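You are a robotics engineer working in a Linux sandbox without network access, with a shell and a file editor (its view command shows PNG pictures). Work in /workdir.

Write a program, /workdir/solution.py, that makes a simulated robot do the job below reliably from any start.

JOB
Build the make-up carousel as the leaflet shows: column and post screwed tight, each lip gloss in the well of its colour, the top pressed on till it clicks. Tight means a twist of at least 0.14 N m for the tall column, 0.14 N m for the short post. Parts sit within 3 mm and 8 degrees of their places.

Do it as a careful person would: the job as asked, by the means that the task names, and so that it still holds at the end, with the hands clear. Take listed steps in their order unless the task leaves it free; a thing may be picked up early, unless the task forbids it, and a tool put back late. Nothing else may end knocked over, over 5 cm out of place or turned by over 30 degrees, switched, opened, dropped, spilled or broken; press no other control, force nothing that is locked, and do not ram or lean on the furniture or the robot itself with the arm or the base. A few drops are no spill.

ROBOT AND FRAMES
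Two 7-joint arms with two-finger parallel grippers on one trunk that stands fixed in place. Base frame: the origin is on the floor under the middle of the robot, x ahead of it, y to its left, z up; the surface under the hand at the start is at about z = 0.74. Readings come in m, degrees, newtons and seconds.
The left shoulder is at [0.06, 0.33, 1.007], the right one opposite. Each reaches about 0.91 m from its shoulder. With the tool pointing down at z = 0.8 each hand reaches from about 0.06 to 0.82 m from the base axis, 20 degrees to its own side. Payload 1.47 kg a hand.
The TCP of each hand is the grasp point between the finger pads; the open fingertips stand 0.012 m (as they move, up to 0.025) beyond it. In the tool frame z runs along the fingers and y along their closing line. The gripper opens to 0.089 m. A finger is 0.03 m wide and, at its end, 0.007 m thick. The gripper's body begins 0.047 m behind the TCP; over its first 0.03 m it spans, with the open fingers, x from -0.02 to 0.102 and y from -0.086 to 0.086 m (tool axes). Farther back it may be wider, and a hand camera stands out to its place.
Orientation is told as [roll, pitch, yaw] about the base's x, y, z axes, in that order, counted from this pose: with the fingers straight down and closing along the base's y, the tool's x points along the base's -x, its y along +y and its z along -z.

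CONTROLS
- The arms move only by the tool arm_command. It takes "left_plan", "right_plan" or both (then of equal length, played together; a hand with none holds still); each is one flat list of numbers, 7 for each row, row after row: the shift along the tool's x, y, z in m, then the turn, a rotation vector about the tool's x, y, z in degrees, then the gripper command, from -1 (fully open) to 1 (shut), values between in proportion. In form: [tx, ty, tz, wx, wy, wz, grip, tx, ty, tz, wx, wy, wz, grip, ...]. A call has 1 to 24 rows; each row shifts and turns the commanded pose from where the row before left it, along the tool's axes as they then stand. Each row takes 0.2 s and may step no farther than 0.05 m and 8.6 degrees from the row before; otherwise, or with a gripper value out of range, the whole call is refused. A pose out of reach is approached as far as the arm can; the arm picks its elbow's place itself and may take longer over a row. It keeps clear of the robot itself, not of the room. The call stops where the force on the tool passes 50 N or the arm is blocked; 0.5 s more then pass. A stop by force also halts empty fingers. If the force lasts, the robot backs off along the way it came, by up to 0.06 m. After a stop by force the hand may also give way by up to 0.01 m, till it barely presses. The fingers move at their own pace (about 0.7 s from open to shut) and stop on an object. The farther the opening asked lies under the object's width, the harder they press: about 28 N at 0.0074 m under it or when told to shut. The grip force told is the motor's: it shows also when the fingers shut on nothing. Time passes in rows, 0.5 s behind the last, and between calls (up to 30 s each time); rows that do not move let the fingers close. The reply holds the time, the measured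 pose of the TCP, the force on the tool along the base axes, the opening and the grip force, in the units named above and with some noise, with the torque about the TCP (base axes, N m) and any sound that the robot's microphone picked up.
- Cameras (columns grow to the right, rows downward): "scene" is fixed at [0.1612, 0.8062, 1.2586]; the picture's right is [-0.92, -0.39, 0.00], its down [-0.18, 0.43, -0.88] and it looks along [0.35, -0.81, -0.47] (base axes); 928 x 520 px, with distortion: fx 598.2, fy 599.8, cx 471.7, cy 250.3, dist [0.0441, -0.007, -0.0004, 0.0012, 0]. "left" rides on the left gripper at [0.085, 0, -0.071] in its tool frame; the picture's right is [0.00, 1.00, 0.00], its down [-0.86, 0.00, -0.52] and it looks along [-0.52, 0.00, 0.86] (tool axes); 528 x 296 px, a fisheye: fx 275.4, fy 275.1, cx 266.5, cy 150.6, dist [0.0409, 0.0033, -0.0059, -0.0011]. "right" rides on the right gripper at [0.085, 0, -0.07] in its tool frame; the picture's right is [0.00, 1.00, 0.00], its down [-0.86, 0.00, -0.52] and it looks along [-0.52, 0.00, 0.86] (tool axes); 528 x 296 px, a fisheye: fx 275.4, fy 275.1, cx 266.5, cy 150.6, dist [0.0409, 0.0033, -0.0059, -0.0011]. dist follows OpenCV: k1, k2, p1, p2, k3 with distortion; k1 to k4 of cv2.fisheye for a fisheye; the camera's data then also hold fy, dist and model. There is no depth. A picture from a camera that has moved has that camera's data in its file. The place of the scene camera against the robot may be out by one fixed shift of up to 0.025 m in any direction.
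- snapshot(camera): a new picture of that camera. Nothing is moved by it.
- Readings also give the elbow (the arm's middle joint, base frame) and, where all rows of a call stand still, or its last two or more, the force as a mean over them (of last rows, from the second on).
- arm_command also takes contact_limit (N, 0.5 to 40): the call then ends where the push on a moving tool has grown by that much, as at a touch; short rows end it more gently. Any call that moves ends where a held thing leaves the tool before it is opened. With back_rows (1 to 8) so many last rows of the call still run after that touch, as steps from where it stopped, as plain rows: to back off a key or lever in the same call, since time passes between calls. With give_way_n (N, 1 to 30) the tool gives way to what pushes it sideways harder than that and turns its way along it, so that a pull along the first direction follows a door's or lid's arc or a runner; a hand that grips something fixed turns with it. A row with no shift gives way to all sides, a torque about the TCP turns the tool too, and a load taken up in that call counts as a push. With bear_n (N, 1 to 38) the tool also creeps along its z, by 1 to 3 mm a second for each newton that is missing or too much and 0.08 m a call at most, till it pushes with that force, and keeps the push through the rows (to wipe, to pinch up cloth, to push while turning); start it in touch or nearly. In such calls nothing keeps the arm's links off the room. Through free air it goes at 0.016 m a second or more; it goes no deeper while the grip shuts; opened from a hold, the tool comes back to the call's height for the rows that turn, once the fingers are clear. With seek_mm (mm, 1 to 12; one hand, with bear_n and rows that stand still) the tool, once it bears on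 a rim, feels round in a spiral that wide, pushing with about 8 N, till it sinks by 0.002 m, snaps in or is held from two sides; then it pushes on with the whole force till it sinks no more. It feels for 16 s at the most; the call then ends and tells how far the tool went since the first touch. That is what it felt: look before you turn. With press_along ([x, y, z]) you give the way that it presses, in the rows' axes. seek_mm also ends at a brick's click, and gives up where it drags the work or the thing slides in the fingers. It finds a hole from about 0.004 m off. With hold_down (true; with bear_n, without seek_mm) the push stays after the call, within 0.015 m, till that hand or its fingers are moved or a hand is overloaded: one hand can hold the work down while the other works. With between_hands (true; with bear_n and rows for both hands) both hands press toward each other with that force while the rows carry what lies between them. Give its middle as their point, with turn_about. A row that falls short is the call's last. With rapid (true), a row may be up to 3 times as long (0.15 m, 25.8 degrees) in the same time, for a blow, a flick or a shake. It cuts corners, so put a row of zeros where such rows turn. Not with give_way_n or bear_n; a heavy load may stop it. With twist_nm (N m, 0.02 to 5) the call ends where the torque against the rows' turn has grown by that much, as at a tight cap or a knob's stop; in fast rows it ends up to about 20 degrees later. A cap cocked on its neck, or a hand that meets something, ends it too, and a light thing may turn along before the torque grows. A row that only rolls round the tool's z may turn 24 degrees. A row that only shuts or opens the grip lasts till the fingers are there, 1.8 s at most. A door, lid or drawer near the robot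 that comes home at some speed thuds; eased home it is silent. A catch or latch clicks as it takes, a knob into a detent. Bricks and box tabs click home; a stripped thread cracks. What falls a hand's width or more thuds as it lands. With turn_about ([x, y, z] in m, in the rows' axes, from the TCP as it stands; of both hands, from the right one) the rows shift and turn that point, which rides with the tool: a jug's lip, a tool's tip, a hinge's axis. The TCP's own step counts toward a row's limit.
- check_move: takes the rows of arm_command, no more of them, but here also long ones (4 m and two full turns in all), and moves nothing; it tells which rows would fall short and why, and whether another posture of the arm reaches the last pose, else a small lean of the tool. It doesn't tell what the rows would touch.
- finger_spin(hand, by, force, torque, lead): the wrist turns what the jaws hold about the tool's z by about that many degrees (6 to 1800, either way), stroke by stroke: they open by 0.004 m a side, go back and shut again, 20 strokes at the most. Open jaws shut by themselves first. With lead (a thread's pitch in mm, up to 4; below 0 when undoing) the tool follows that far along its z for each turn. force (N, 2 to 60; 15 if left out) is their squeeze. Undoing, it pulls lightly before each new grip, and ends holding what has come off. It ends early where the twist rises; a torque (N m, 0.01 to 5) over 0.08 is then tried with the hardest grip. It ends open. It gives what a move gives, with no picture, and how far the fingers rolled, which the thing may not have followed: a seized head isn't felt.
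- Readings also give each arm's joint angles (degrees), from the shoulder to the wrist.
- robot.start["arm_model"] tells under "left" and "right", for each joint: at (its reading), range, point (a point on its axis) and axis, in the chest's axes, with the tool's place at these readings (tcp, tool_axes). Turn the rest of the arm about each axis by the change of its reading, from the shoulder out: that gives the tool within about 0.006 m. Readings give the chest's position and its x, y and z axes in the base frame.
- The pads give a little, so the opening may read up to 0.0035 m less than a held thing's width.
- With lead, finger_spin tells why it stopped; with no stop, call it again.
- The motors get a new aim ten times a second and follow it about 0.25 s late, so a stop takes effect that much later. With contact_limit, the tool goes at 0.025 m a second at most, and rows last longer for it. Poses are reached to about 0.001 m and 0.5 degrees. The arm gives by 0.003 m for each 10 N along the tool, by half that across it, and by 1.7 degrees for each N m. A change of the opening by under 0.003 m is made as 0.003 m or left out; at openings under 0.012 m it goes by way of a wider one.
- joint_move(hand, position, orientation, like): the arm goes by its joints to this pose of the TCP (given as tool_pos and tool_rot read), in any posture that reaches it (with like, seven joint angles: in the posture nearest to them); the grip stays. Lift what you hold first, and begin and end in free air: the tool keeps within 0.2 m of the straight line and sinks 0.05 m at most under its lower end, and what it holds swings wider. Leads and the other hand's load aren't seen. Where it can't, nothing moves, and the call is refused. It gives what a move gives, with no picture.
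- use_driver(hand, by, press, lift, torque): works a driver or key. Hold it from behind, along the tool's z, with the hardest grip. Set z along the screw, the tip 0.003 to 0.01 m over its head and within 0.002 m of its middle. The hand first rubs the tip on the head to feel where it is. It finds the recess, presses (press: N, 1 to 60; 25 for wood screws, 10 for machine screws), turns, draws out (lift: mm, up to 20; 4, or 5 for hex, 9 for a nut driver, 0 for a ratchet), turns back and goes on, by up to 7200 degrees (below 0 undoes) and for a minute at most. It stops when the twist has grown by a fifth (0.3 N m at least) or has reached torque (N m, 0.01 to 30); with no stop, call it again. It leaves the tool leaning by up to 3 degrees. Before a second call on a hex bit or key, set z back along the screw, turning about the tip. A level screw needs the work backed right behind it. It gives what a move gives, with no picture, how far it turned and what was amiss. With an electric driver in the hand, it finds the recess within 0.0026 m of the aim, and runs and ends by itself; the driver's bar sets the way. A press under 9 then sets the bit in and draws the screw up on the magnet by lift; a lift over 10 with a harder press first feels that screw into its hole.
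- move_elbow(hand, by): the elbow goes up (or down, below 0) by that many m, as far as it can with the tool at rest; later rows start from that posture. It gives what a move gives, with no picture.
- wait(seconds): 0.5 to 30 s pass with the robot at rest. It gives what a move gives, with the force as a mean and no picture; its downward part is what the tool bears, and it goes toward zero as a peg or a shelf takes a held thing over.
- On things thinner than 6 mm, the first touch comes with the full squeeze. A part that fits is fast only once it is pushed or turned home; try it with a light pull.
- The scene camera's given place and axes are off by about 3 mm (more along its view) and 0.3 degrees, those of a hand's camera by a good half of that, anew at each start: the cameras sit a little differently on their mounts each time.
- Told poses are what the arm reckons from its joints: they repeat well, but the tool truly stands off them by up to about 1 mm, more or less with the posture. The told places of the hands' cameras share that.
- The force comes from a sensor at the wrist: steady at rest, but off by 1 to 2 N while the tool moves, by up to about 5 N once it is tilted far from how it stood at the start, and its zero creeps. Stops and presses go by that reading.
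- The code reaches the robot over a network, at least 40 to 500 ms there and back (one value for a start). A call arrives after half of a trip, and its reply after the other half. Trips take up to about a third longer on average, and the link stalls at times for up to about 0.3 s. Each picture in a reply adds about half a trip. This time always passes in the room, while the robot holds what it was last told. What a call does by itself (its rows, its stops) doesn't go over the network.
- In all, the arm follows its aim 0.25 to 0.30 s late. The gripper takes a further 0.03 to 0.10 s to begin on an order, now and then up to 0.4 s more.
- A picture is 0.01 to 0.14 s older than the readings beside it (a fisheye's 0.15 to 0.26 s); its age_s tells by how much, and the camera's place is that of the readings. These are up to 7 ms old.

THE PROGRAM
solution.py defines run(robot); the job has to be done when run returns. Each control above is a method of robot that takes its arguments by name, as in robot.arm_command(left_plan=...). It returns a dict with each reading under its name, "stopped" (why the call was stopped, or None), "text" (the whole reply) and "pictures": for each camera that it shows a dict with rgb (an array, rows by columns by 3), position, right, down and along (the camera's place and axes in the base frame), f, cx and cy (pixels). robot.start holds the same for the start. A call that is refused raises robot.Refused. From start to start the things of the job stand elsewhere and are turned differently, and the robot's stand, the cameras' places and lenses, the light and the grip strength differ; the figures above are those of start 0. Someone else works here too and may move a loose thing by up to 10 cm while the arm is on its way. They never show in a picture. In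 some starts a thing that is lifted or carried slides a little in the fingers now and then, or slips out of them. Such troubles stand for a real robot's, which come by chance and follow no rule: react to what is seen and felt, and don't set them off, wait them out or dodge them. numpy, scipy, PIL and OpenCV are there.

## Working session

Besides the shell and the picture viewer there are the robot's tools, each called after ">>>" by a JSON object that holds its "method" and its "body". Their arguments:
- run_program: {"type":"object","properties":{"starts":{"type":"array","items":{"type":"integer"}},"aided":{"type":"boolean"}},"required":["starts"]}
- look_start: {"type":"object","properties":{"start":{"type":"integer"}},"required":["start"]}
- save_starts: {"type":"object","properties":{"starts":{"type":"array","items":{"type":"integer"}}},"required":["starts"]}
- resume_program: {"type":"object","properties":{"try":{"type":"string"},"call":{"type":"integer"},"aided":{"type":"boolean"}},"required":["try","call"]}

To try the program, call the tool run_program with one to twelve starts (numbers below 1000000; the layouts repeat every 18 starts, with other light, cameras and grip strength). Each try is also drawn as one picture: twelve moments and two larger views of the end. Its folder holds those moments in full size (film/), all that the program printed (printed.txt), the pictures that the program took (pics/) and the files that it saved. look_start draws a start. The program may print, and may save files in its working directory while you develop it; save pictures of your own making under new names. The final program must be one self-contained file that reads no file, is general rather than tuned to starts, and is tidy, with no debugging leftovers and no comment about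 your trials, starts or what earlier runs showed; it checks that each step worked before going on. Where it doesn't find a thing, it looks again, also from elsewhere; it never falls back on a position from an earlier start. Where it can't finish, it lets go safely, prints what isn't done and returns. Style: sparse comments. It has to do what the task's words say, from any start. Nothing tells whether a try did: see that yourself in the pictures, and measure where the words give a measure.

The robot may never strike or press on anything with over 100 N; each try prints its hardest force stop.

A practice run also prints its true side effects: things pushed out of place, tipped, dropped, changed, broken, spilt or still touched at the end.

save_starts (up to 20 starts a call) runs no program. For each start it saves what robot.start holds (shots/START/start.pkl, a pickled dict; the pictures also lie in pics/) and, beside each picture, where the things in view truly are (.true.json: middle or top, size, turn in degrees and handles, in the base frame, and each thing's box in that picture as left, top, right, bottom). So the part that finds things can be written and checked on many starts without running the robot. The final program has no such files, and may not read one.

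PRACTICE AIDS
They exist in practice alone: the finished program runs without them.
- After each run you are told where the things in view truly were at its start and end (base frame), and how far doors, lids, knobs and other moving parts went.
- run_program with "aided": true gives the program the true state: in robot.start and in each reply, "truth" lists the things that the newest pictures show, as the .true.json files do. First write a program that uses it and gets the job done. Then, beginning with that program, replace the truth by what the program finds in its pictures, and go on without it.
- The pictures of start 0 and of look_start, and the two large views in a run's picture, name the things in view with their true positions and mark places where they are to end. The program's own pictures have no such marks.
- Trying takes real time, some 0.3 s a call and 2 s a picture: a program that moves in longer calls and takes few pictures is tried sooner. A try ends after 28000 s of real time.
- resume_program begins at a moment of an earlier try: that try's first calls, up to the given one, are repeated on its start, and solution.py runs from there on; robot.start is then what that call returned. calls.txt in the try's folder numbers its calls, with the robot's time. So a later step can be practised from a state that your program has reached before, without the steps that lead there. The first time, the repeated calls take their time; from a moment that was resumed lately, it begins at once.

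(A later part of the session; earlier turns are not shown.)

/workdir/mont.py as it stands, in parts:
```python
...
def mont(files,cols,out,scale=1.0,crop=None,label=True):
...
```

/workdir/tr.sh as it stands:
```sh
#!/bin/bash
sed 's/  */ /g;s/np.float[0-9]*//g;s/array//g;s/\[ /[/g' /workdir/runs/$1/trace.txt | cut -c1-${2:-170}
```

>>> {"method": "run_program", "body": {"starts": [8,9,10,11,12,13], "aided": true}}

```text
start 8: the program ran to its end; ended at 1288 s after 592 calls; force stops 0; side effects: none; picture: runs/035_start8/film.png
truly, at the start (base frame, m): carousel foot middle [0.546, -0.105, 0.773], turned -77.0 degrees; bearing ring middle [0.405, -0.081, 0.744], turned 84.0 degrees; bearing ring middle [0.704, -0.138, 0.744], turned -86.0 degrees; divider middle [0.428, 0.28, 0.768], turned -90.0 degrees; brush pot middle [0.701, -0.022, 0.763], turned -126.0 degrees; divider middle [0.461, 0.28, 0.768], turned -90.0 degrees; brush pot middle [0.701, -0.203, 0.763], turned -124.0 degrees; divider middle [0.5, 0.28, 0.768], turned -90.0 degrees; brush pot middle [0.433, 0.403, 0.763], turned 105.0 degrees; divider middle [0.536, 0.28, 0.768], turned -90.0 degrees; brush pot middle [0.374, 0.333, 0.763], turned 24.0 degrees; lip gloss middle [0.573, -0.468, 0.771], turned 111.0 degrees; lip gloss middle [0.719, -0.273, 0.771], turned 164.0 degrees; lip gloss middle [0.559, -0.541, 0.771], turned 160.0 degrees; lip gloss middle [0.393, -0.45, 0.771], turned -65.0 degrees; large deck middle [0.484, 0.11, 0.754], turned -83.0 degrees
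truly, at the end (base frame, m): carousel foot middle [0.49, -0.091, 0.773], turned -48.0 degrees; bearing ring middle [0.491, -0.091, 0.865], turned -56.0 degrees; divider middle [0.458, -0.147, 0.791], turned -122.0 degrees; brush pot middle [0.476, -0.031, 0.792], turned 82.0 degrees; divider middle [0.435, -0.06, 0.791], turned 148.0 degrees; brush pot middle [0.504, -0.152, 0.792], turned 69.0 degrees; divider middle [0.545, -0.128, 0.791], turned -32.0 degrees; brush pot middle [0.43, -0.105, 0.792], turned -2.0 degrees; divider middle [0.526, -0.038, 0.791], turned 58.0 degrees; brush pot middle [0.551, -0.077, 0.792], turned 68.0 degrees; lip gloss middle [0.512, -0.053, 0.904], turned -120.0 degrees; lip gloss middle [0.453, -0.07, 0.904], turned 150.0 degrees; lip gloss middle [0.469, -0.13, 0.904], turned 150.0 degrees; lip gloss middle [0.529, -0.114, 0.904], turned -120.0 degrees; large deck middle [0.49, -0.092, 0.779], turned -122.0 degrees; small deck middle [0.491, -0.092, 0.883], turned 60.0 degrees
Trying again: the divider didn't go home.
BUILT

start 9: the program ran to its end; ended at 1396 s after 557 calls; force stops 0; side effects: none; picture: runs/035_start9/film.png
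truly, at the start (base frame, m): carousel foot middle [0.56, -0.15, 0.773], turned -90.0 degrees; bearing ring middle [0.71, -0.227, 0.744], turned -127.0 degrees; bearing ring middle [0.404, -0.36, 0.744], turned -105.0 degrees; divider middle [0.428, 0.23, 0.768], turned -90.0 degrees; brush pot middle [0.415, -0.103, 0.763], turned 103.0 degrees; divider middle [0.461, 0.23, 0.768], turned -90.0 degrees; brush pot middle [0.694, -0.004, 0.763], turned -20.0 degrees; divider middle [0.5, 0.23, 0.768], turned -90.0 degrees; brush pot middle [0.698, 0.169, 0.763], turned 120.0 degrees; divider middle [0.536, 0.23, 0.768], turned -90.0 degrees; brush pot middle [0.641, 0.273, 0.763], turned -136.0 degrees; lip gloss middle [0.391, -0.45, 0.771], turned -105.0 degrees; lip gloss middle [0.727, -0.061, 0.771], turned 88.0 degrees; lip gloss middle [0.674, -0.479, 0.771], turned -67.0 degrees; lip gloss middle [0.529, -0.584, 0.771], turned -100.0 degrees; large deck middle [0.53, 0.049, 0.754], turned -88.0 degrees
truly, at the end (base frame, m): carousel foot middle [0.441, -0.133, 0.773], turned -60.0 degrees; bearing ring middle [0.441, -0.133, 0.865], turned -99.0 degrees; divider middle [0.455, -0.197, 0.791], turned -75.0 degrees; brush pot middle [0.494, -0.164, 0.792], turned 12.0 degrees; divider middle [0.379, -0.152, 0.791], turned -165.0 degrees; brush pot middle [0.471, -0.08, 0.792], turned -139.0 degrees; divider middle [0.503, -0.119, 0.791], turned -165.0 degrees; brush pot middle [0.387, -0.102, 0.792], turned 63.0 degrees; divider middle [0.426, -0.071, 0.791], turned 105.0 degrees; brush pot middle [0.409, -0.187, 0.792], turned -171.0 degrees; lip gloss middle [0.484, -0.123, 0.904], turned 13.0 degrees; lip gloss middle [0.431, -0.09, 0.904], turned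 -166.0 degrees; lip gloss middle [0.398, -0.143, 0.904], turned -77.0 degrees; lip gloss middle [0.451, -0.176, 0.904], turned -166.0 degrees; large deck middle [0.44, -0.133, 0.779], turned -75.0 degrees; small deck middle [0.441, -0.133, 0.883], turned 14.0 degrees
BUILT

start 10: the program ran to its end; ended at 1291 s after 609 calls; force stops 0; side effects: none; picture: runs/035_start10/film.png
truly, at the start (base frame, m): carousel foot middle [0.56, -0.1, 0.773], turned -90.0 degrees; bearing ring middle [0.715, 0.061, 0.744], turned -89.0 degrees; bearing ring middle [0.439, -0.084, 0.744], turned -146.0 degrees; divider middle [0.428, 0.28, 0.768], turned -90.0 degrees; brush pot middle [0.675, -0.041, 0.763], turned 172.0 degrees; divider middle [0.461, 0.28, 0.768], turned -90.0 degrees; brush pot middle [0.786, 0.096, 0.763], turned -23.0 degrees; divider middle [0.5, 0.28, 0.768], turned -90.0 degrees; brush pot middle [0.364, 0.258, 0.763], turned -77.0 degrees; divider middle [0.536, 0.28, 0.768], turned -90.0 degrees; brush pot middle [0.684, 0.378, 0.763], turned -167.0 degrees; lip gloss middle [0.382, -0.274, 0.771], turned -84.0 degrees; lip gloss middle [0.383, -0.377, 0.771], turned -17.0 degrees; lip gloss middle [0.648, -0.35, 0.771], turned 160.0 degrees; lip gloss middle [0.387, -0.214, 0.771], turned 13.0 degrees; large deck middle [0.504, 0.117, 0.754], turned -87.0 degrees
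truly, at the end (base frame, m): carousel foot middle [0.51, -0.068, 0.773], turned -64.0 degrees; divider middle [0.463, -0.112, 0.791], turned -135.0 degrees; brush pot middle [0.51, -0.13, 0.792], turned -160.0 degrees; divider middle [0.557, -0.024, 0.791], turned 45.0 degrees; brush pot middle [0.573, -0.068, 0.792], turned -129.0 degrees; divider middle [0.464, -0.023, 0.791], turned 135.0 degrees; brush pot middle [0.448, -0.068, 0.792], turned -51.0 degrees; divider middle [0.557, -0.112, 0.791], turned 135.0 degrees; brush pot middle [0.51, -0.006, 0.792], turned 147.0 degrees; lip gloss middle [0.552, -0.082, 0.904], turned -108.0 degrees; lip gloss middle [0.525, -0.026, 0.904], turned -18.0 degrees; lip gloss middle [0.469, -0.055, 0.904], turned -18.0 degrees; lip gloss middle [0.497, -0.111, 0.904], turned 72.0 degrees; large deck middle [0.51, -0.068, 0.779], turned -45.0 degrees; small deck middle [0.511, -0.068, 0.883], turned -18.0 degrees; tall column middle [0.51, -0.068, 0.852], turned -56.0 degrees
Trying again: the post slipped out of the fingers.
Trying again: the ring isn't where it should be.
Trying again: the pot isn't where it should be.
Trying again: the post slipped out of the fingers.
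BUILT

start 11: the program ran to its end; ended at 1355 s after 594 calls; force stops 0; side effects: none; picture: runs/035_start11/film.png
truly, at the start (base frame, m): carousel foot middle [0.608, 0.066, 0.773], turned -91.0 degrees; bearing ring middle [0.753, 0.081, 0.744], turned 134.0 degrees; bearing ring middle [0.463, 0.018, 0.744], turned 139.0 degrees; divider middle [0.478, 0.43, 0.768], turned -90.0 degrees; brush pot middle [0.762, 0.011, 0.763], turned -135.0 degrees; divider middle [0.511, 0.43, 0.768], turned -90.0 degrees; brush pot middle [0.66, -0.056, 0.763], turned -101.0 degrees; divider middle [0.55, 0.43, 0.768], turned -90.0 degrees; brush pot middle [0.747, 0.325, 0.763], turned -36.0 degrees; divider middle [0.586, 0.43, 0.768], turned -90.0 degrees; brush pot middle [0.634, 0.5, 0.763], turned -29.0 degrees; lip gloss middle [0.655, -0.119, 0.771], turned 125.0 degrees; lip gloss middle [0.597, -0.4, 0.771], turned 23.0 degrees; lip gloss middle [0.657, -0.19, 0.771], turned -175.0 degrees; lip gloss middle [0.711, -0.205, 0.771], turned 144.0 degrees; large deck middle [0.557, 0.263, 0.754], turned -90.0 degrees
truly, at the end (base frame, m): carousel foot middle [0.518, 0.058, 0.773], turned -128.0 degrees; divider middle [0.58, 0.039, 0.791], turned -18.0 degrees; brush pot middle [0.574, 0.086, 0.792], turned 58.0 degrees; divider middle [0.458, 0.08, 0.791], turned -18.0 degrees; brush pot middle [0.49, 0.113, 0.792], turned -74.0 degrees; divider middle [0.537, 0.12, 0.791], turned 72.0 degrees; brush pot middle [0.547, 0.002, 0.792], turned 34.0 degrees; divider middle [0.5, -0.003, 0.791], turned -108.0 degrees; brush pot middle [0.463, 0.03, 0.792], turned -63.0 degrees; lip gloss middle [0.496, 0.096, 0.904], turned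 -149.0 degrees; lip gloss middle [0.481, 0.036, 0.904], turned 31.0 degrees; lip gloss middle [0.541, 0.021, 0.904], turned 120.0 degrees; lip gloss middle [0.556, 0.081, 0.904], turned -150.0 degrees; large deck middle [0.518, 0.058, 0.779], turned -108.0 degrees; small deck middle [0.519, 0.059, 0.883], turned 121.0 degrees; tall column middle [0.518, 0.058, 0.852], turned -47.0 degrees
Trying again: the large deck isn't where it should be.
Trying again: the foot slipped out of the fingers.
Trying again: the ring slipped out of the fingers.
BUILT

start 12: the program ran to its end; ended at 1305 s after 510 calls; force stops 0; side effects: none; picture: runs/035_start12/film.png
truly, at the start (base frame, m): carousel foot middle [0.595, -0.048, 0.773], turned 90.0 degrees; bearing ring middle [0.461, -0.091, 0.744], turned -134.0 degrees; bearing ring middle [0.433, -0.187, 0.744], turned -116.0 degrees; divider middle [0.478, 0.38, 0.768], turned -90.0 degrees; brush pot middle [0.728, 0.145, 0.763], turned -5.0 degrees; divider middle [0.511, 0.38, 0.768], turned -90.0 degrees; brush pot middle [0.691, 0.357, 0.763], turned -7.0 degrees; divider middle [0.55, 0.38, 0.768], turned -90.0 degrees; brush pot middle [0.605, 0.076, 0.763], turned -174.0 degrees; divider middle [0.586, 0.38, 0.768], turned -90.0 degrees; brush pot middle [0.651, 0.436, 0.763], turned 173.0 degrees; lip gloss middle [0.442, -0.321, 0.771], turned 88.0 degrees; lip gloss middle [0.72, -0.024, 0.771], turned 127.0 degrees; lip gloss middle [0.724, 0.019, 0.771], turned -25.0 degrees; lip gloss middle [0.75, -0.138, 0.771], turned 176.0 degrees; large deck middle [0.538, 0.224, 0.754], turned -82.0 degrees
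truly, at the end (base frame, m): carousel foot middle [0.463, 0.048, 0.773], turned 51.0 degrees; divider middle [0.414, 0.088, 0.791], turned 142.0 degrees; brush pot middle [0.402, 0.04, 0.792], turned 80.0 degrees; divider middle [0.504, 0.097, 0.791], turned 52.0 degrees; brush pot middle [0.525, 0.056, 0.792], turned -89.0 degrees; divider middle [0.516, 0.01, 0.791], turned -38.0 degrees; brush pot middle [0.471, -0.015, 0.792], turned 117.0 degrees; divider middle [0.422, -0.003, 0.791], turned -128.0 degrees; brush pot middle [0.455, 0.109, 0.792], turned 152.0 degrees; lip gloss middle [0.492, 0.014, 0.904], turned -140.0 degrees; lip gloss middle [0.498, 0.076, 0.904], turned 130.0 degrees; lip gloss middle [0.435, 0.082, 0.904], turned -50.0 degrees; lip gloss middle [0.43, 0.019, 0.904], turned -140.0 degrees; large deck middle [0.464, 0.048, 0.779], turned -128.0 degrees; small deck middle [0.464, 0.048, 0.883], turned -50.0 degrees; tall column middle [0.463, 0.048, 0.852], turned -50.0 degrees
BUILT

start 13: the program ran to its end; ended at 1386 s after 666 calls; force stops 0; side effects: none; picture: runs/035_start13/film.png
truly, at the start (base frame, m): carousel foot middle [0.51, -0.1, 0.773], turned -90.0 degrees; bearing ring middle [0.343, -0.09, 0.744], turned -53.0 degrees; bearing ring middle [0.401, -0.077, 0.744], turned 176.0 degrees; divider middle [0.377, 0.28, 0.768], turned -90.0 degrees; brush pot middle [0.637, -0.251, 0.763], turned -117.0 degrees; divider middle [0.411, 0.28, 0.768], turned -90.0 degrees; brush pot middle [0.789, 0.089, 0.763], turned 86.0 degrees; divider middle [0.449, 0.28, 0.768], turned -90.0 degrees; brush pot middle [0.699, 0.103, 0.763], turned -43.0 degrees; divider middle [0.485, 0.28, 0.768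], turned -90.0 degrees; brush pot middle [0.638, 0.218, 0.763], turned 104.0 degrees; lip gloss middle [0.416, -0.497, 0.771], turned 164.0 degrees; lip gloss middle [0.407, -0.132, 0.771], turned -75.0 degrees; lip gloss middle [0.666, -0.404, 0.771], turned -84.0 degrees; lip gloss middle [0.607, 0.057, 0.771], turned -51.0 degrees; large deck middle [0.46, 0.112, 0.754], turned -89.0 degrees
truly, at the end (base frame, m): carousel foot middle [0.547, -0.067, 0.773], turned -138.0 degrees; divider middle [0.601, -0.102, 0.791], turned -32.0 degrees; brush pot middle [0.561, -0.126, 0.792], turned 92.0 degrees; divider middle [0.515, -0.122, 0.791], turned -122.0 degrees; brush pot middle [0.532, -0.006, 0.792], turned -17.0 degrees; divider middle [0.578, -0.011, 0.791], turned 58.0 degrees; brush pot middle [0.607, -0.052, 0.792], turned 178.0 degrees; divider middle [0.492, -0.035, 0.791], turned -32.0 degrees; brush pot middle [0.487, -0.081, 0.792], turned 87.0 degrees; lip gloss middle [0.591, -0.073, 0.904], turned 171.0 degrees; lip gloss middle [0.554, -0.023, 0.904], turned -98.0 degrees; lip gloss middle [0.504, -0.06, 0.904], turned -98.0 degrees; lip gloss middle [0.541, -0.11, 0.904], turned -99.0 degrees; large deck middle [0.547, -0.066, 0.779], turned -122.0 degrees; small deck middle [0.548, -0.066, 0.883], turned -8.0 degrees; tall column middle [0.547, -0.067, 0.852], turned -57.0 degrees
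Trying again: the post didn't go home.
Trying again: the brown lip gloss isn't where it should be.
BUILT
```

```bash
cd /workdir
grep -n -B6 -A8 "Trying again" runs/035_start8/trace.txt | sed 's/  */ /g' | cut -c1-170; echo; grep -n -B12 -A8 "post didn't" runs/035_start13/trace.txt | sed 's/  */ /g' | cut -c1-220
```

```text
72-66 sight large deck 0.77 [ 0.2 -0.4 0. -0. -0. -0.9]
73-67 try 0.0 0.0 at[-1. -0.2] z10.1 F[-0.4 0.1 0.2] HIT
74-68 try 0.0 0.0 at[0.1 0.1] z13.4 F[-3.2 1.9 0.4] HIT
75-69 try 1.3 0.0 at[ 2.2 -0.3] z10.0 F[-2.4 1.1 0.4] HIT
76-70 try 0.7 1.1 at[0.7 1.2] z5.7 F[ 0.3 -0.1 2.1] 
77-71 home 5.4 F[0.2 0.2 1.2] HIT
78:Trying again: the divider didn't go home.
79-SAVED trouble71 + 227
80-72 down True [ 0.8 0.3 5.5 -0.2 -0.1 -0.2] [ 0.1 -0.2 0.7] [612.5 55. 740. 0. 0. -60. ]
81-73 sight divider 0.69 [-2.2 2.7 0. 0. 3.1 -0.3]
82-74 gauge divider 0.95 0.8 true [1.1 0.7 0.3] 0.0028
83-75 took left 0.0028 [-2.3 0.8 1.2] [500.9 270.2 788.9 176.7 0. -90.3]
84-76 gauge divider 0.93 -0.1 true [1.5 0.2 0.5] 0.0028
85-77 sight large deck 0.72 [ 1.8 -1.1 0. -0. 0. -0.7]
86-78 try 0.0 0.0 at[-0.1 0.3] z4.1 F[ 0.2 -0.4 0.4] 

150-136 try 2.6 0.0 at[3.3 0.5] z14.0 F[ 0.8 -1.4 -0.7] HIT
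151-137 try 2.3 1.3 at[3.2 1.2] z14.0 F[ 3.1 -0.5 -0.6] HIT
152-138 try 1.3 2.3 at[0.1 2.8] z18.9 F[ 0.4 -0.4 0.2] HIT
153-139 try 0.0 2.6 at[0.1 2.9] z18.6 F[0.2 0.2 0.1] HIT
154-140 try -1.3 2.3 at[-1.4 2.9] z18.8 F[-0.2 0.4 0. ] HIT
155-141 try -2.3 1.3 at[-2.4 1.9] z18.6 F[-0.1 -0.5 -0.4] HIT
156-142 try -2.6 0.0 at[-3.2 0.4] z18.6 F[-0.1 -0.4 0. ] HIT
157-143 try -2.3 -1.3 at[-2.5 -0.3] z19.1 F[ 0.2 -0.5 0.1] HIT
158-144 try -1.3 -2.3 at[-1.8 -1.9] z19.1 F[-0.1 -0.7 0.4] HIT
159-145 try -0.0 -2.6 at[-0.5 -1.7] z19.2 F[-0.2 -0.5 -0.1] HIT
160-146 try 1.3 -2.3 at[ 0.9 -1.7] z19.2 F[-0.1 -0.5 0.5] HIT
161-147 try 2.3 -1.3 at[ 1.7 -0.3] z17.7 F[ 0. -0.7 -0.2] HIT
162:Trying again: the post didn't go home.
163-SAVED trouble147 + 495
164-148 down True [ 0.4 0.1 9.4 -0.1 -0.2 -0.2] [-0.1 -0.7 0.3] [502.5 102.5 740. 0. 0. -90. ]
165-149 sight post 0.53 [ 7.6 -3.2 -0. 0. -0. 0. ]
166-150 gauge post 0.15 1.4 0.0244
167-151 took right 0.0244 [ 0. -0.4 -0.5] [510.1 98.4 771.1 179.5 0.1 30.1]
168-152 gauge post 0.36 1.5 0.0244
169-153 sight small deck 0.70 [ 7.7 -8.8 -0. 0. 0. 3.7]
170-154 try 0.0 0.0 at[-1. 0.6] z9.6 F[ 0.4 -2.3 0. ] HIT
```

View /workdir/runs/035_start10/film.png

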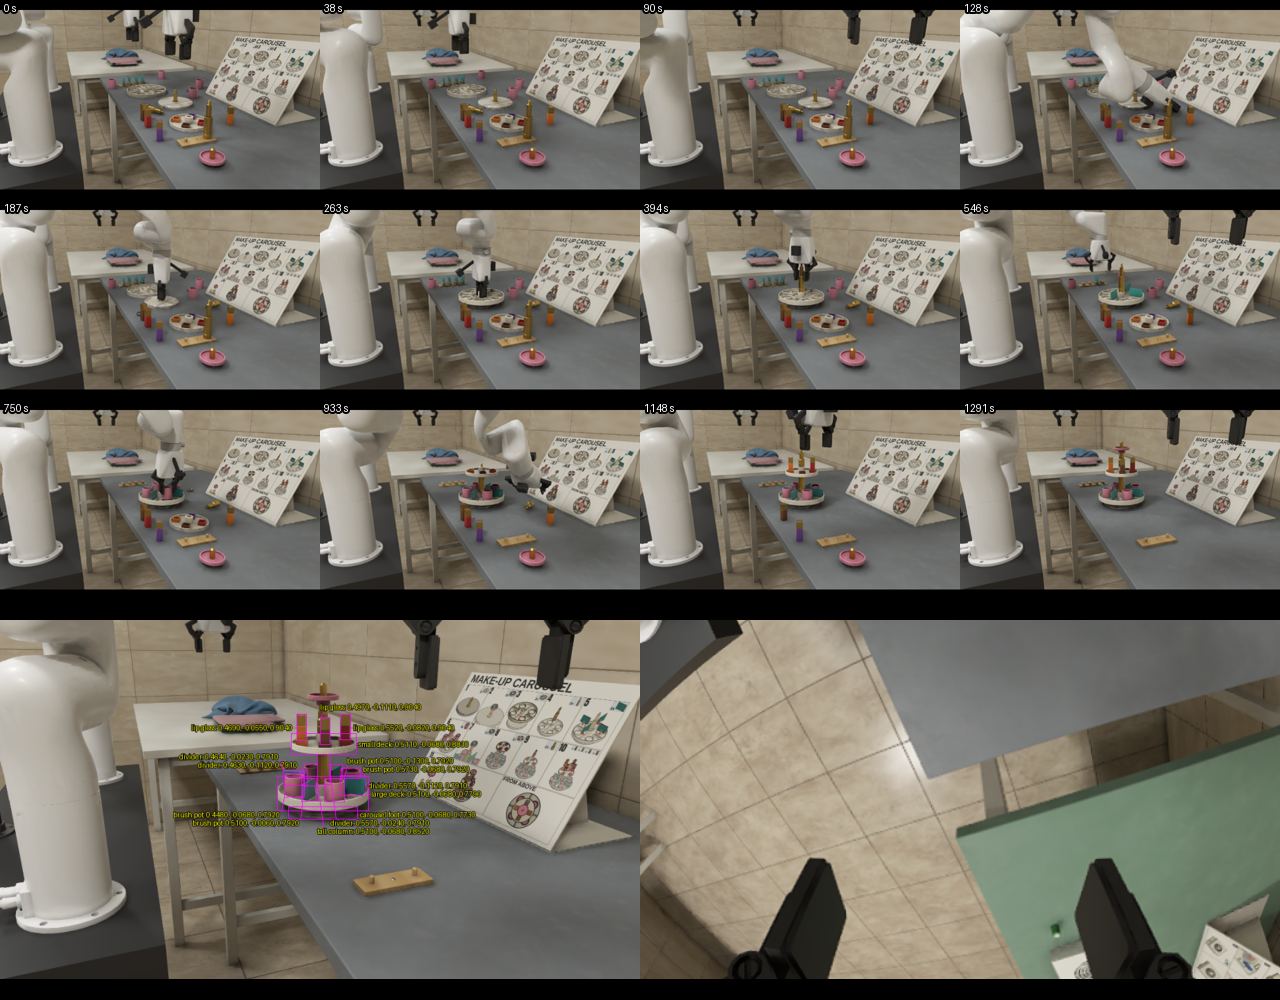

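```bash
cd /workdir && ./tr.sh 035_start13 200 | sed -n '130,150p;170,185p'; echo; ./tr.sh 035_start10 260 | grep -B5 -A6 "post slipped"
```

```text
117 home -0.2 F[-0.3 0.5 -0.3] HIT
118 sight small deck 0.60 [-0.4 0.6 0. -0. 0. 0.2]
SAVED 13 + 346
119 sight post 0.85 [0.5 4.1 -0. 0. 0. 0. ]
120 gauge post 0.71 -0.3 0.0248
121 took right 0.0248 [0.6 -0.3 -0.2] [598. -432.4 770.1 179.7 -52.1 -48.3]
122 down True [0.4 0.9 0.9 -0. -0.2 0.3] [0.1 -0.2 -0.2] [582.5 -440. 740. 0. 0. -150. ]
123 sight post 0.77 [1.1 1.2 -0. 0. -0. -0. ]
124 gauge post 0.23 -0.4 0.0244
125 took right 0.0244 [0.5 -0.3 -0.7] [584.1 -439.2 770.8 -179.8 -0.2 -74.7]
126 gauge post 0.15 10.7 0.0244
127 sight small deck 0.41 [-3.5 13. 0. -0. -0. 3.7]
128 try 0.0 0.0 at[2.7 1. ] z15.5 F[0. -5.2 -1.4] HIT
129 try 0.0 0.0 at[-0. 0.4] z18.5 F[0.1 -0.5 -0.4] HIT
130 try 1.3 0.0 at[2. 0.8] z16.5 F[0.6 -0.9 0.1] HIT
131 try 0.7 1.1 at[1. 1.1] z17.3 F[0.5 -0.3 -0.5] HIT
132 try -0.6 1.1 at[-0.7 1.7] z18.5 F[0.2 -0.2 -0.3] HIT
133 try -1.3 0.0 at[-1. 0.6] z18.6 F[0.3 -0.5 -0.1] HIT
134 try -0.7 -1.1 at[-0.9 -0.4] z18.7 F[0.4 -0.3 0.3] HIT
135 try 0.7 -1.1 at[0.6 -0.6] z17.7 F[-0.3 -0.8 -0.4] HIT
136 try 2.6 0.0 at[3.3 0.5] z14.0 F[0.8 -1.4 -0.7] HIT
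154 try 0.0 0.0 at[-1. 0.6] z9.6 F[0.4 -2.3 0. ] HIT
155 try 0.0 0.0 at[-0.9 0.5] z9.8 F[-0.1 -0.7 -0.3] HIT
156 try 1.3 0.0 at[1.3 0.3] z11.7 F[-0.3 -0.3 -0.1] HIT
157 try 0.7 1.1 at[-0.1 1.2] z10.5 F[0.4 -1.2 -0.3] HIT
158 try -0.6 1.1 at[-1.1 1.4] z9.8 F[0. -0.5 -0.3] HIT
159 try -1.3 0.0 at[-1.5 0.4] z6.9 F[-0.1 -0.8 -1.1] 
160 thread 4.7 F[-0.4 -1.3 -0.5] HIT
161 spin 930.9 'fingers rolled: 900.0\nstrokes: 6'
162 spin 929.5 'fingers rolled: 523.0\nstrokes: 5\nstopped: the twist at the wrist rose to the torque asked for'
163 sight post 0.68 [-0.4 0.2 -0. -0. -0. -0. ]
SAVED 14 + 530
164 sight red lip gloss 0.74 [0.1 5. -0. -0. 0. -3.7]
165 gauge red lip gloss 0.85 -0.0 true [-0.1 -0.4 -0. ] 0.0179
166 took right 0.0179 [0. -0.6 -0.4] [416. -497.4 797.5 179.9 0.2 -16.1]
167 gauge red lip gloss 0.70 -0.1 true [0.1 0.4 0.6] 0.0179
168 sight small deck 0.66 [-0.3 0.2 -0. -0. -0. 4.1]

8 down True [0.6 -0.7 0. 0. -0. 0.3] [0.1 0.1 0.2] [682.4 -226.3 752.3 90. -0. -87.9]
9 sight post 0.87 [1.2 1.2 0. -0. 0. 0.3]
10 gauge post 0.56 -0.1 0.0244
11 took right 0.0244 [-1.2 -0.5 -0.1] [650.5 -226.9 768.1 -179.9 -52. 2.3]
12 slip 0.0 0.0244 stopped in row 2 (right hand): the held thing left the tool; the commanded pose is now the measured one [649.9 -227.2 825.6 -179.6 -51.9 2.2]
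Trying again: the post slipped out of the fingers.
SAVED trouble12 + 60
13 search post [((0.72), ([712.2, -182.6, 752.3, 90. , -0. , -77.2]))]
14 site [495. -82.5] 1.1
15 sight ring 0.00 [11.9 -11.4 0. -0. -0. 0. ]
Trying again: the ring isn't where it should be.
SAVED trouble15 + 69
--
SAVED 13 + 432
142 sight post 0.68 [-1.1 -0.6 0. 0. -0. -0.6]
143 gauge post 0.42 -0.4 0.0248
144 took right 0.0248 [0.1 0.2 0.2] [696.9 -185.9 772.6 179.5 0. 12.2]
145 slip 0.0 0.0248 stopped in row 5 (right hand): the held thing left the tool; the commanded pose is now the measured one [697.4 -186.5 792.2 180. 0.2 12.2]
Trying again: the post slipped out of the fingers.
SAVED trouble145 + 439
146 search post [((0.82), ([712.4, -180.1, 752.3, 90. , -0. , -77.7]))]
147 sight post 0.67 [-1.2 0.3 0. -0. 0. 0.1]
148 gauge post 0.81 0.2 0.0244
149 took right 0.0244 [0.2 0.3 0.6] [697.4 -182.4 774.2 179.7 0.2 12.4]
150 down True [0.1 0.4 0.1 -0.2 -0.1 0.2] [0.1 -0.2 0.3] [688.9 -173.1 752.3 90. 0. -47.6]
```

```bash
cd /workdir && ./tr.sh 035_start11 260 | grep -B5 -A6 "slipped"; for s in 8 9 10 11 12 13; do echo "== $s"; ./tr.sh 035_start$s 200 | grep -E "SLID|blocked|unwind|nopick|nogrip|lead|down|site"; done
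```

```text
8 down True [0.9 -0.7 1.9 -0. 0. 0.1] [0. -0.3 0. ] [440. 222.5 740. 0. 0. -30. ]
9 sight foot 0.65 [2.7 1.2 0. 0. 0. 0. ]
10 gauge foot 0.73 -0.8 true [-0.2 0.2 -0.4] 0.0152
11 took left 0.0152 [-0.8 -0.3 0.5] [608.8 66.2 788.3 -179.8 0. 0.2]
12 slip 0.0 0.0152 stopped in row 2 (left hand): the held thing left the tool; the commanded pose is now the measured one [608.7 66.2 845.1 180. 0. 0.2]
Trying again: the foot slipped out of the fingers.
SAVED trouble12 + 69
13 search foot [((0.8), ([607.9, 66.2, 740. , 0. , 0. , 0. ])), ((0.0), ([337.3, -32.7, 740. , -0. , -0. , -0. ]))]
14 site [517.5 57.5] 0.1
15 sight foot 0.85 [-0.2 0.2 0. -0. 0. 0. ]
16 gauge foot 0.81 -1.0 true [-0.3 0. -0.2] 0.0148
17 took left 0.0148 [-2.7 0.6 1.7] [608.1 66.3 787.2 -179.8 -0.3 75.1]
--
SAVED 11 + 355
112 sight ring 1.00 [3.2 0.8 0. 0. 0. 0. ]
113 gauge ring 1.00 -1.4 true [-0.1 -0.1 -0.8] 0.0328
114 took left 0.0328 [-0.3 -0.5 -0.8] [756.6 78.8 766.2 -179.9 -8.3 -30.2]
115 slip 0.0 0.0328 stopped in row 18 (left hand): the held thing left the tool; the commanded pose is now the measured one [454.3 226.8 780.5 -179.8 -8.1 -30.2]
Trying again: the ring slipped out of the fingers.
SAVED trouble115 + 369
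116 search ring [((0.99), ([451.6, 228.2, 740. , 0. , -0. , 0. ])), ((0.3), ([464. , 414.7, 740. , 0. , 0. , 0. ]))]
117 sight ring 0.96 [-0.2 -0.7 0. -0. 0. -0. ]
118 gauge ring 0.96 -1.0 true [0.4 -0.2 -0.6] 0.0341
119 took left 0.0341 [-0.2 -0.6 -0.5] [451.3 227.7 765.2 -179.8 -0.1 89.9]
120 gauge ring 1.00 -1.1 true [0.3 -0.3 -0.6] 0.0341
== 8
3 site [487.5 -90. ] 1.1
4 unwind right [2.2 -6.3 -10.3 102. -1.2 84.1 -53. ]
8 down True [0.5 0.6 -0. -0. -0. -0.1] [-0.3 -0.1 0.1] [435. -265. 740. 0. 0. 0.]
12 down True [0.2 -0.5 0. -0.2 0.1 -0.3] [-0.7 -0.6 -6. ] [487.5 -90. 740. 0. 0. 30. ]
72 down True [0.8 0.3 5.5 -0.2 -0.1 -0.2] [0.1 -0.2 0.7] [612.5 55. 740. 0. 0. -60. ]
142 down True [0.2 0.6 0.1 0.1 0.2 0.1] [-0.5 -0.9 0.3] [665. -462.5 740. 0. 0. 0. ]
147 SLID 3.3
193 down True [-0.6 -0.5 -0.1 -0.1 0.3 0.2] [-0.2 -0.9 0.3] [437.5 -280. 740. 0. 0. -60. ]
== 9
3 site [440. -132.5] 2.1
4 unwind right [6.4 -6.6 -14.3 102.1 -1.8 84. -52.7]
8 down True [0.6 0.4 0.1 0. -0.3 -0.1] [-0.2 -0.4 1. ] [397.5 140. 740. 0. 0. 60. ]
12 down True [-0.4 -0.5 0.1 -0.1 -0.2 -0. ] [-0.4 -0.4 0.7] [439.2 -550.1 752.3 90. -0. -3. ]
16 down True [-1.1 0.2 0.5 -0.2 0. -0.3] [-0.4 -0.7 1.1] [437.5 -582.5 740. 0. 0. 180. ]
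20 down True [1.2 -0.3 0. 0.1 0.3 -0.3] [-0.1 -0.4 -5.3] [440. -132.5 740. 0. 0. 30. ]
== 10
3 site [495. -82.5] 2.1
4 unwind right [2.1 -6.3 -10.3 102. -1.2 84. -53.1]
8 down True [0.6 -0.7 0. 0. -0. 0.3] [0.1 0.1 0.2] [682.4 -226.3 752.3 90. -0. -87.9]
14 site [495. -82.5] 1.1
17 site [510. -67.5] 0.4
21 down True [0.5 0.2 1.2 -0. -0.1 0. ] [0. 0.3 -5.3] [510. -67.5 740. 0. 0. 30. ]
53 SLID 2.6
111 nopick None [-0.1 -0.7 3.2 -0. -0.1 -0.1]
124 down True [-0. -2.1 0.2 -0.1 -0.2 0.3] [0.3 0.1 -0.4] [622.5 75. 740. 0. 0. -30. ]
150 down True [0.1 0.4 0.1 -0.2 -0.1 0.2] [0.1 -0.2 0.3] [688.9 -173.1 752.3 90. 0. -47.6]
154 down True [0.5 1.7 0.7 0. -0.2 0.2] [0.6 0.1 1. ] [662.5 -192.5 740. 0. 0. 0. ]
== 11
4 site [517.5 57.5] 1.1
8 down True [0.9 -0.7 1.9 -0. 0. 0.1] [0. -0.3 0. ] [440. 222.5 740. 0. 0. -30. ]
14 site [517.5 57.5] 0.1
18 down True [1.3 -0.2 0.2 0.1 -0.1 0.1] [0.2 -0.2 -5.2] [517.5 57.5 740. 0. 0. -30. ]
36 unwind right [2.5 -6.3 -10.8 101.9 -1.2 84.2 -53.2]
133 unwind right [1.7 -6.5 -9.9 102.3 -1.2 83.9 -53. ]
139 down True [-0.7 0. 0. 0.2 0.1 -0.2] [-0.5 0.1 0.6] [494.8 -404.8 752.3 90. -0. 156.9]
143 down True [-0.4 0.6 0.2 0.2 0.2 0.1] [-0.9 0.1 0. ] [507.5 -375. 740. 0. 0. 150. ]
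== 12
3 site [465. 47.5] 0.7
7 down True [-0.2 0.2 0.2 0.1 -0. 0.1] [0.3 0.1 -5.4] [465. 47.5 740. 0. 0. -30. ]
25 unwind right [3. -6.2 -11.2 101.9 -1.1 84.2 -53. ]
120 down True [0.3 0.5 -0.1 -0.1 -0. 0.2] [0.9 0.1 0. ] [671.5 -202.6 752.3 90. -0. 1.8]
124 down True [0.4 0.5 0.9 -0.1 0. -0.2] [1.1 -0.3 0.5] [667.5 -235. 740. 0. 0. 30. ]
172 down True [1.1 -0. -0.1 0.1 0. 0.1] [1.2 0.3 0.2] [557.5 -132.5 740. 0. 0. 30. ]
== 13
3 site [542.5 -70. ] 1.2
7 down True [-0.1 0.1 -0.1 0.2 0. 0.1] [0. -0.1 -5.2] [542.5 -70. 740. 0. 0. -45. ]
26 unwind right [2.3 -6.3 -10.5 102. -1.1 84.1 -53.2]
45 unwind left [-14.5 -6.1 5.1 101.8 0.5 84.3 -54.2]
122 down True [0.4 0.9 0.9 -0. -0.2 0.3] [0.1 -0.2 -0.2] [582.5 -440. 740. 0. 0. -150. ]
148 down True [0.4 0.1 9.4 -0.1 -0.2 -0.2] [-0.1 -0.7 0.3] [502.5 102.5 740. 0. 0. -90. ]
181 nopick stopped in row 5 (right hand): the force on the tool changed by as much as was asked; the commanded pose now lies on the row's line, as far along as the tool got [0.6 0.6 30. -0.1 -0.1 0.1]
```

```bash
cd /workdir && cat mont.py ed.py && python3 -c "
from mont import *
import glob
f=[glob.glob(f'runs/035_start13/o{n}_*')[0] for n in (124,126,127,150,152,153)]
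mont(f,2,'v/m.png',0.75,None)"; grep -h "gauge post" runs/035_*/trace.txt | cut -c1-60
```

```text
import sys,cv2,numpy as np
def mont(files,cols,out,scale=1.0,crop=None,label=True):
    ims=[]
    for f in files:
        im=cv2.imread(f) if isinstance(f,str) else f
        if crop: im=im[crop[1]:crop[3],crop[0]:crop[2]]
        im=cv2.resize(im,None,fx=scale,fy=scale,interpolation=cv2.INTER_AREA if scale<1 else cv2.INTER_CUBIC)
        if label and isinstance(f,str): cv2.putText(im,f[-32:],(3,14),0,0.45,(0,255,255),1)
        ims.append(im)
    h=max(i.shape[0] for i in ims);w=max(i.shape[1] for i in ims)
    rows=(len(ims)+cols-1)//cols
    M=np.zeros((rows*h,cols*w,3),np.uint8)
    for k,i in enumerate(ims): M[k//cols*h:k//cols*h+i.shape[0],k%cols*w:k%cols*w+i.shape[1]]=i
    cv2.imwrite(out,M)
def sub(f,a,b):
    f='/workdir/'+f;s=open(f).read();assert s.count(a)==1,(f,s.count(a),a);open(f,'w').write(s.replace(a,b))
def cut(f,a,b,new):
    f='/workdir/'+f;s=open(f).read();i=s.index(a);j=s.index(b,i+1) if b else len(s);open(f,'w').write(s[:i]+new+s[j:])
6 gauge post 0.81 -0.0  0.0248
10 gauge post 0.56 -0.1  0.0244
143 gauge post 0.42 -0.4  0.0248
148 gauge post 0.81 0.2  0.0244
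152 gauge post 0.55 -0.6  0.0248
156 gauge post 0.30 0.8  0.0248
158 gauge post 0.35 1.0  0.0248
137 gauge post 0.61 -0.9  0.0244
141 gauge post 0.49 2.4  0.0248
145 gauge post 0.33 -0.6  0.0244
147 gauge post 0.29 -0.5  0.0244
118 gauge post 0.70 0.0  0.0248
122 gauge post 0.72 -0.4  0.0248
126 gauge post 0.35 -0.4  0.0248
128 gauge post 0.57 -0.2  0.0248
120 gauge post 0.71 -0.3  0.0248
124 gauge post 0.23 -0.4  0.0244
126 gauge post 0.15 10.7  0.0244
150 gauge post 0.15 1.4  0.0244
152 gauge post 0.36 1.5  0.0244
140 gauge post 0.58 1.2  0.0248
144 gauge post 0.33 -0.9  0.0245
146 gauge post 0.43 2.4  0.0248
10 gauge post 0.52 -0.8  0.0248
14 gauge post 0.41 1.5  0.0245
137 gauge post 0.10 -1.0  0.0248
139 gauge post 0.26 -1.1  0.0248
```

View /workdir/v/m.png

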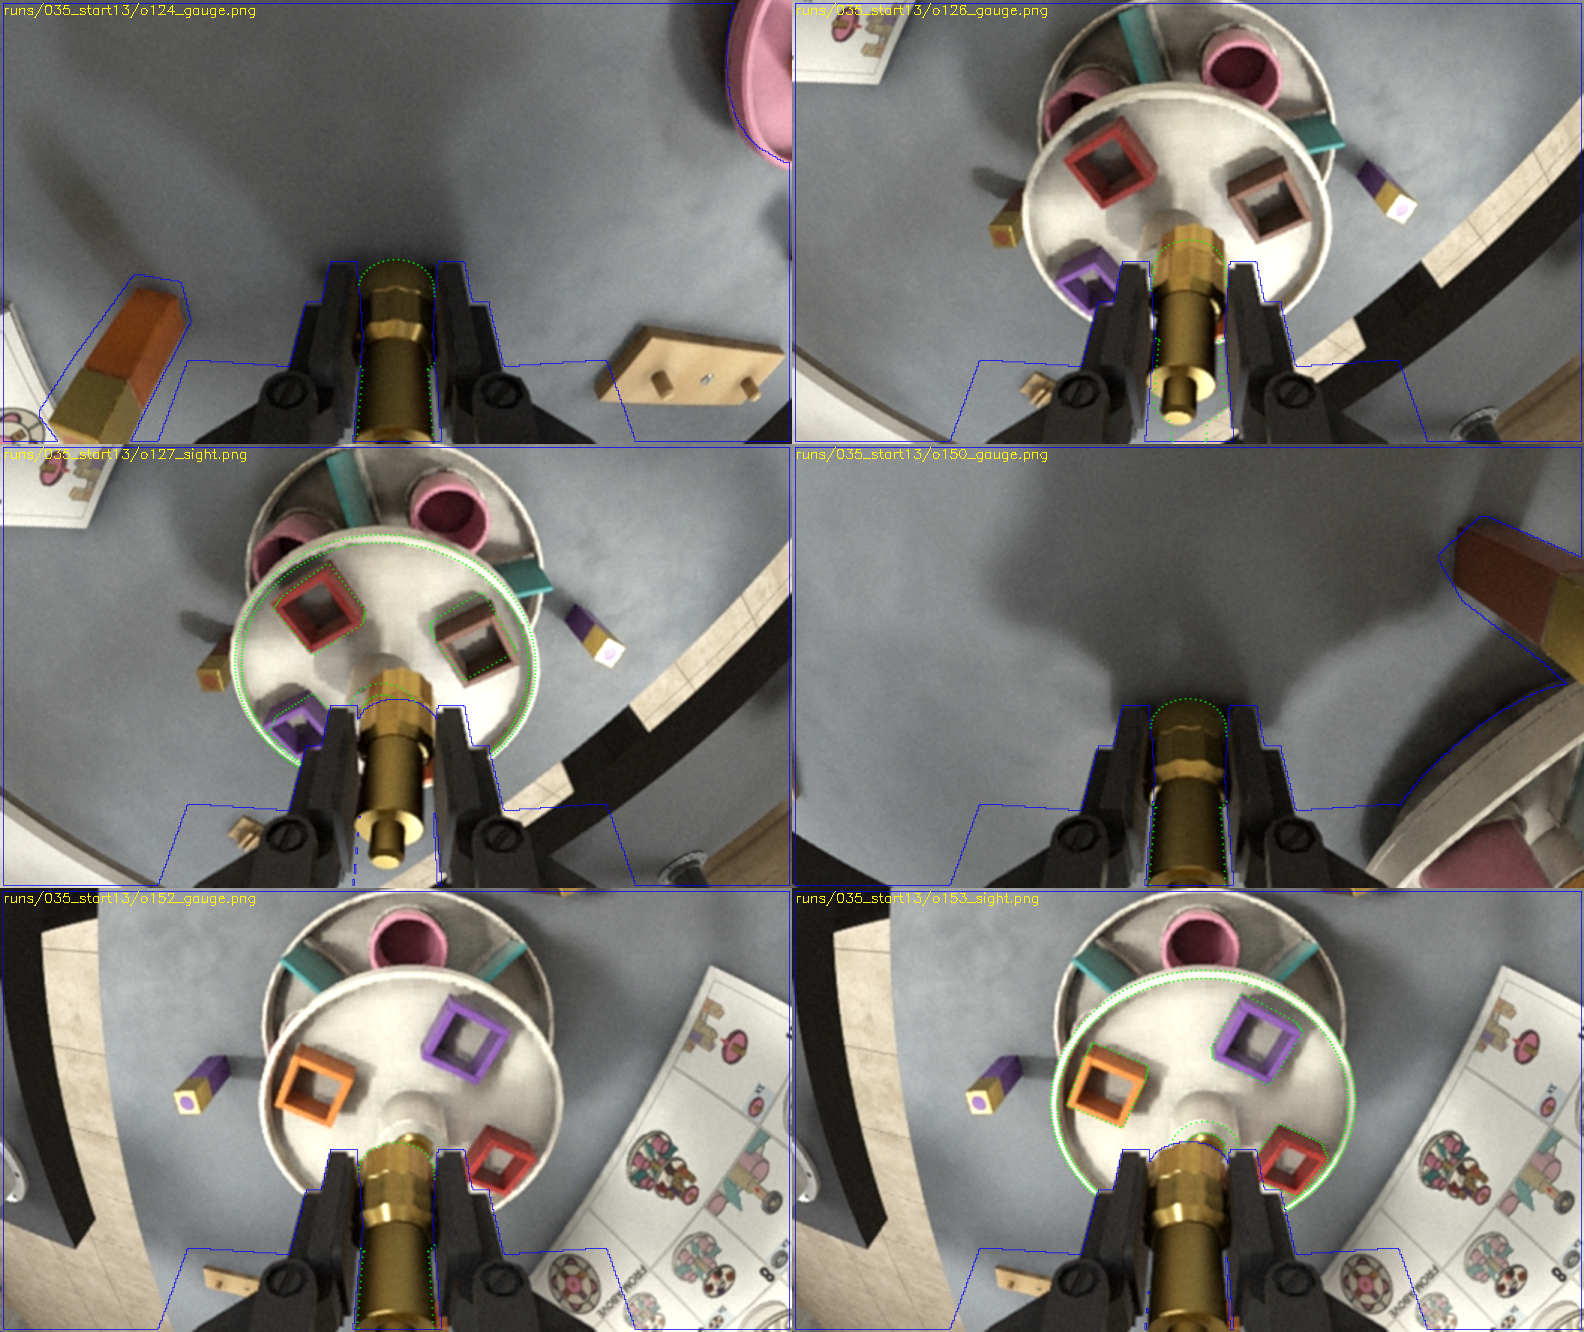

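```bash
cd /workdir; nproc; for s in 8 9 10 11 12 13; do ls -l --time-style=full-iso runs/035_start$s/o001* runs/035_start$s/state_0.pkl runs/035_start$s/state_19.pkl runs/035_start$s/film.png | awk '{printf "%s ", substr($7,1,8)}'; echo; done; ls runs/035_start13/pics | wc -l; grep -n "snapshot" runs/035_start13/log.txt | sed -n '62,80p' | cut -c1-60; sed -n '366,376p' runs/035_start13/log.txt | cut -c1-260
```

```text
2
00:00:00 22:44:13 22:45:26 23:11:37 
00:00:00 22:44:23 22:46:50 23:12:57 
00:00:00 22:44:14 22:46:09 23:10:53 
00:00:00 22:44:38 22:46:37 23:12:42 
00:00:00 22:44:23 22:45:10 23:11:12 
00:00:00 22:44:40 22:45:22 23:17:08 
220
279:279 snapshot {'camera': 'left'}
284:284 snapshot {'camera': 'right'}
288:288 snapshot {'camera': 'right'}
293:293 snapshot {'camera': 'right'}
303:303 snapshot {'camera': 'right'}
305:305 snapshot {'camera': 'right'}
309:309 snapshot {'camera': 'right'}
313:313 snapshot {'camera': 'right'}
326:326 snapshot {'camera': 'right'}
328:328 snapshot {'camera': 'right'}
332:332 snapshot {'camera': 'right'}
336:336 snapshot {'camera': 'right'}
346:346 snapshot {'camera': 'right'}
348:348 snapshot {'camera': 'right'}
352:352 snapshot {'camera': 'right'}
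360:360 snapshot {'camera': 'right'}
364:364 snapshot {'camera': 'right'}
369:369 snapshot {'camera': 'right'}
502:502 snapshot {'camera': 'right'}
366 arm_command {'right_plan': 3} 801.8 [0.584, -0.439, 0.8447] [-0.3, 0.1, 105.3] [0.3, -0.4, -1.3] [0.06, 0.05, -0.01] 0.0244 [-10.2, 20.5, -1.6, 111.5, 0.8, 47.7, 62.4]
367 arm_command {'right_plan': 17} 805.9 [0.544, -0.073, 0.9561] [0.2, 0.6, 129.0] [0.5, -6.0, 1.3] [-0.11, 0.0, 0.0] 0.0244 [15.8, 16.0, 14.1, 99.0, -4.9, 65.7, 82.4]
368 arm_command {'right_plan': 3} 807.2 [0.543, -0.0706, 0.9571] [0.0, 0.0, 128.8] [2.0, -5.6, 0.5] [-0.11, 0.02, -0.02] 0.0244 [15.7, 15.9, 14.2, 99.0, -4.3, 65.6, 82.4]
369 snapshot {'camera': 'right'}
370 arm_command {'right_plan': 4} 809.1 [0.5421, -0.0589, 0.9578] [-0.5, 0.7, 132.3] [-0.7, -10.2, 15.5] [-0.3, 0.16, 0.0] 0.0244 [16.6, 16.4, 14.8, 98.4, -5.2, 65.2, 80.7]
371 arm_command {'right_plan': 2} 810.1 [0.5419, -0.058, 0.9581] [-1.0, 0.6, 132.2] [-0.9, -12.5, 23.9] [-0.25, 0.11, 0.01] 0.0244 [16.5, 16.1, 14.8, 98.9, -4.9, 64.5, 80.6]
372 arm_command {'right_plan': 2} 811.2 [0.54, -0.0591, 0.9499] [-1.1, 0.8, 132.1] [-0.2, -12.7, 23.0] [-0.39, 0.08, -0.03] 0.0244 [16.5, 15.9, 14.8, 100.5, -5.1, 63.0, 80.9]
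373 arm_command {'right_plan': 2} 812.4 [0.5392, -0.0582, 0.9465] [-1.1, 0.8, 132.1] [0.9, -12.0, 20.9] [-0.31, -0.04, -0.05] 0.0244 [16.6, 16.0, 14.8, 101.0, -5.2, 62.4, 81.1]
374 arm_command {'right_plan': 2} 813.4 [0.5393, -0.058, 0.9462] [-1.2, 0.8, 132.0] [2.5, -11.5, 19.0] [-0.25, -0.18, -0.06] 0.0244 [16.6, 15.9, 14.7, 101.1, -5.2, 62.2, 81.1]
375 arm_command {'right_plan': 2} 814.5 [0.5392, -0.0581, 0.9462] [-1.3, 0.9, 132.0] [3.8, -11.1, 18.2] [-0.2, -0.13, -0.06] 0.0244 [16.7, 15.8, 14.7, 101.3, -5.2, 62.1, 81.2]
376 arm_command {'right_plan': 15, 'contact_limit': 4} 816.6 [0.5404, -0.0605, 0.9449] [-1.1, 1.2, 131.8] [0.0, -5.2, -1.4] [-0.05, 0.05, -0.02] 0.0244 [16.7, 15.9, 14.5, 101.3, -5.5, 62.1, 81.4] stopped in row 7 (right hand): the force on the tool changed by 
```

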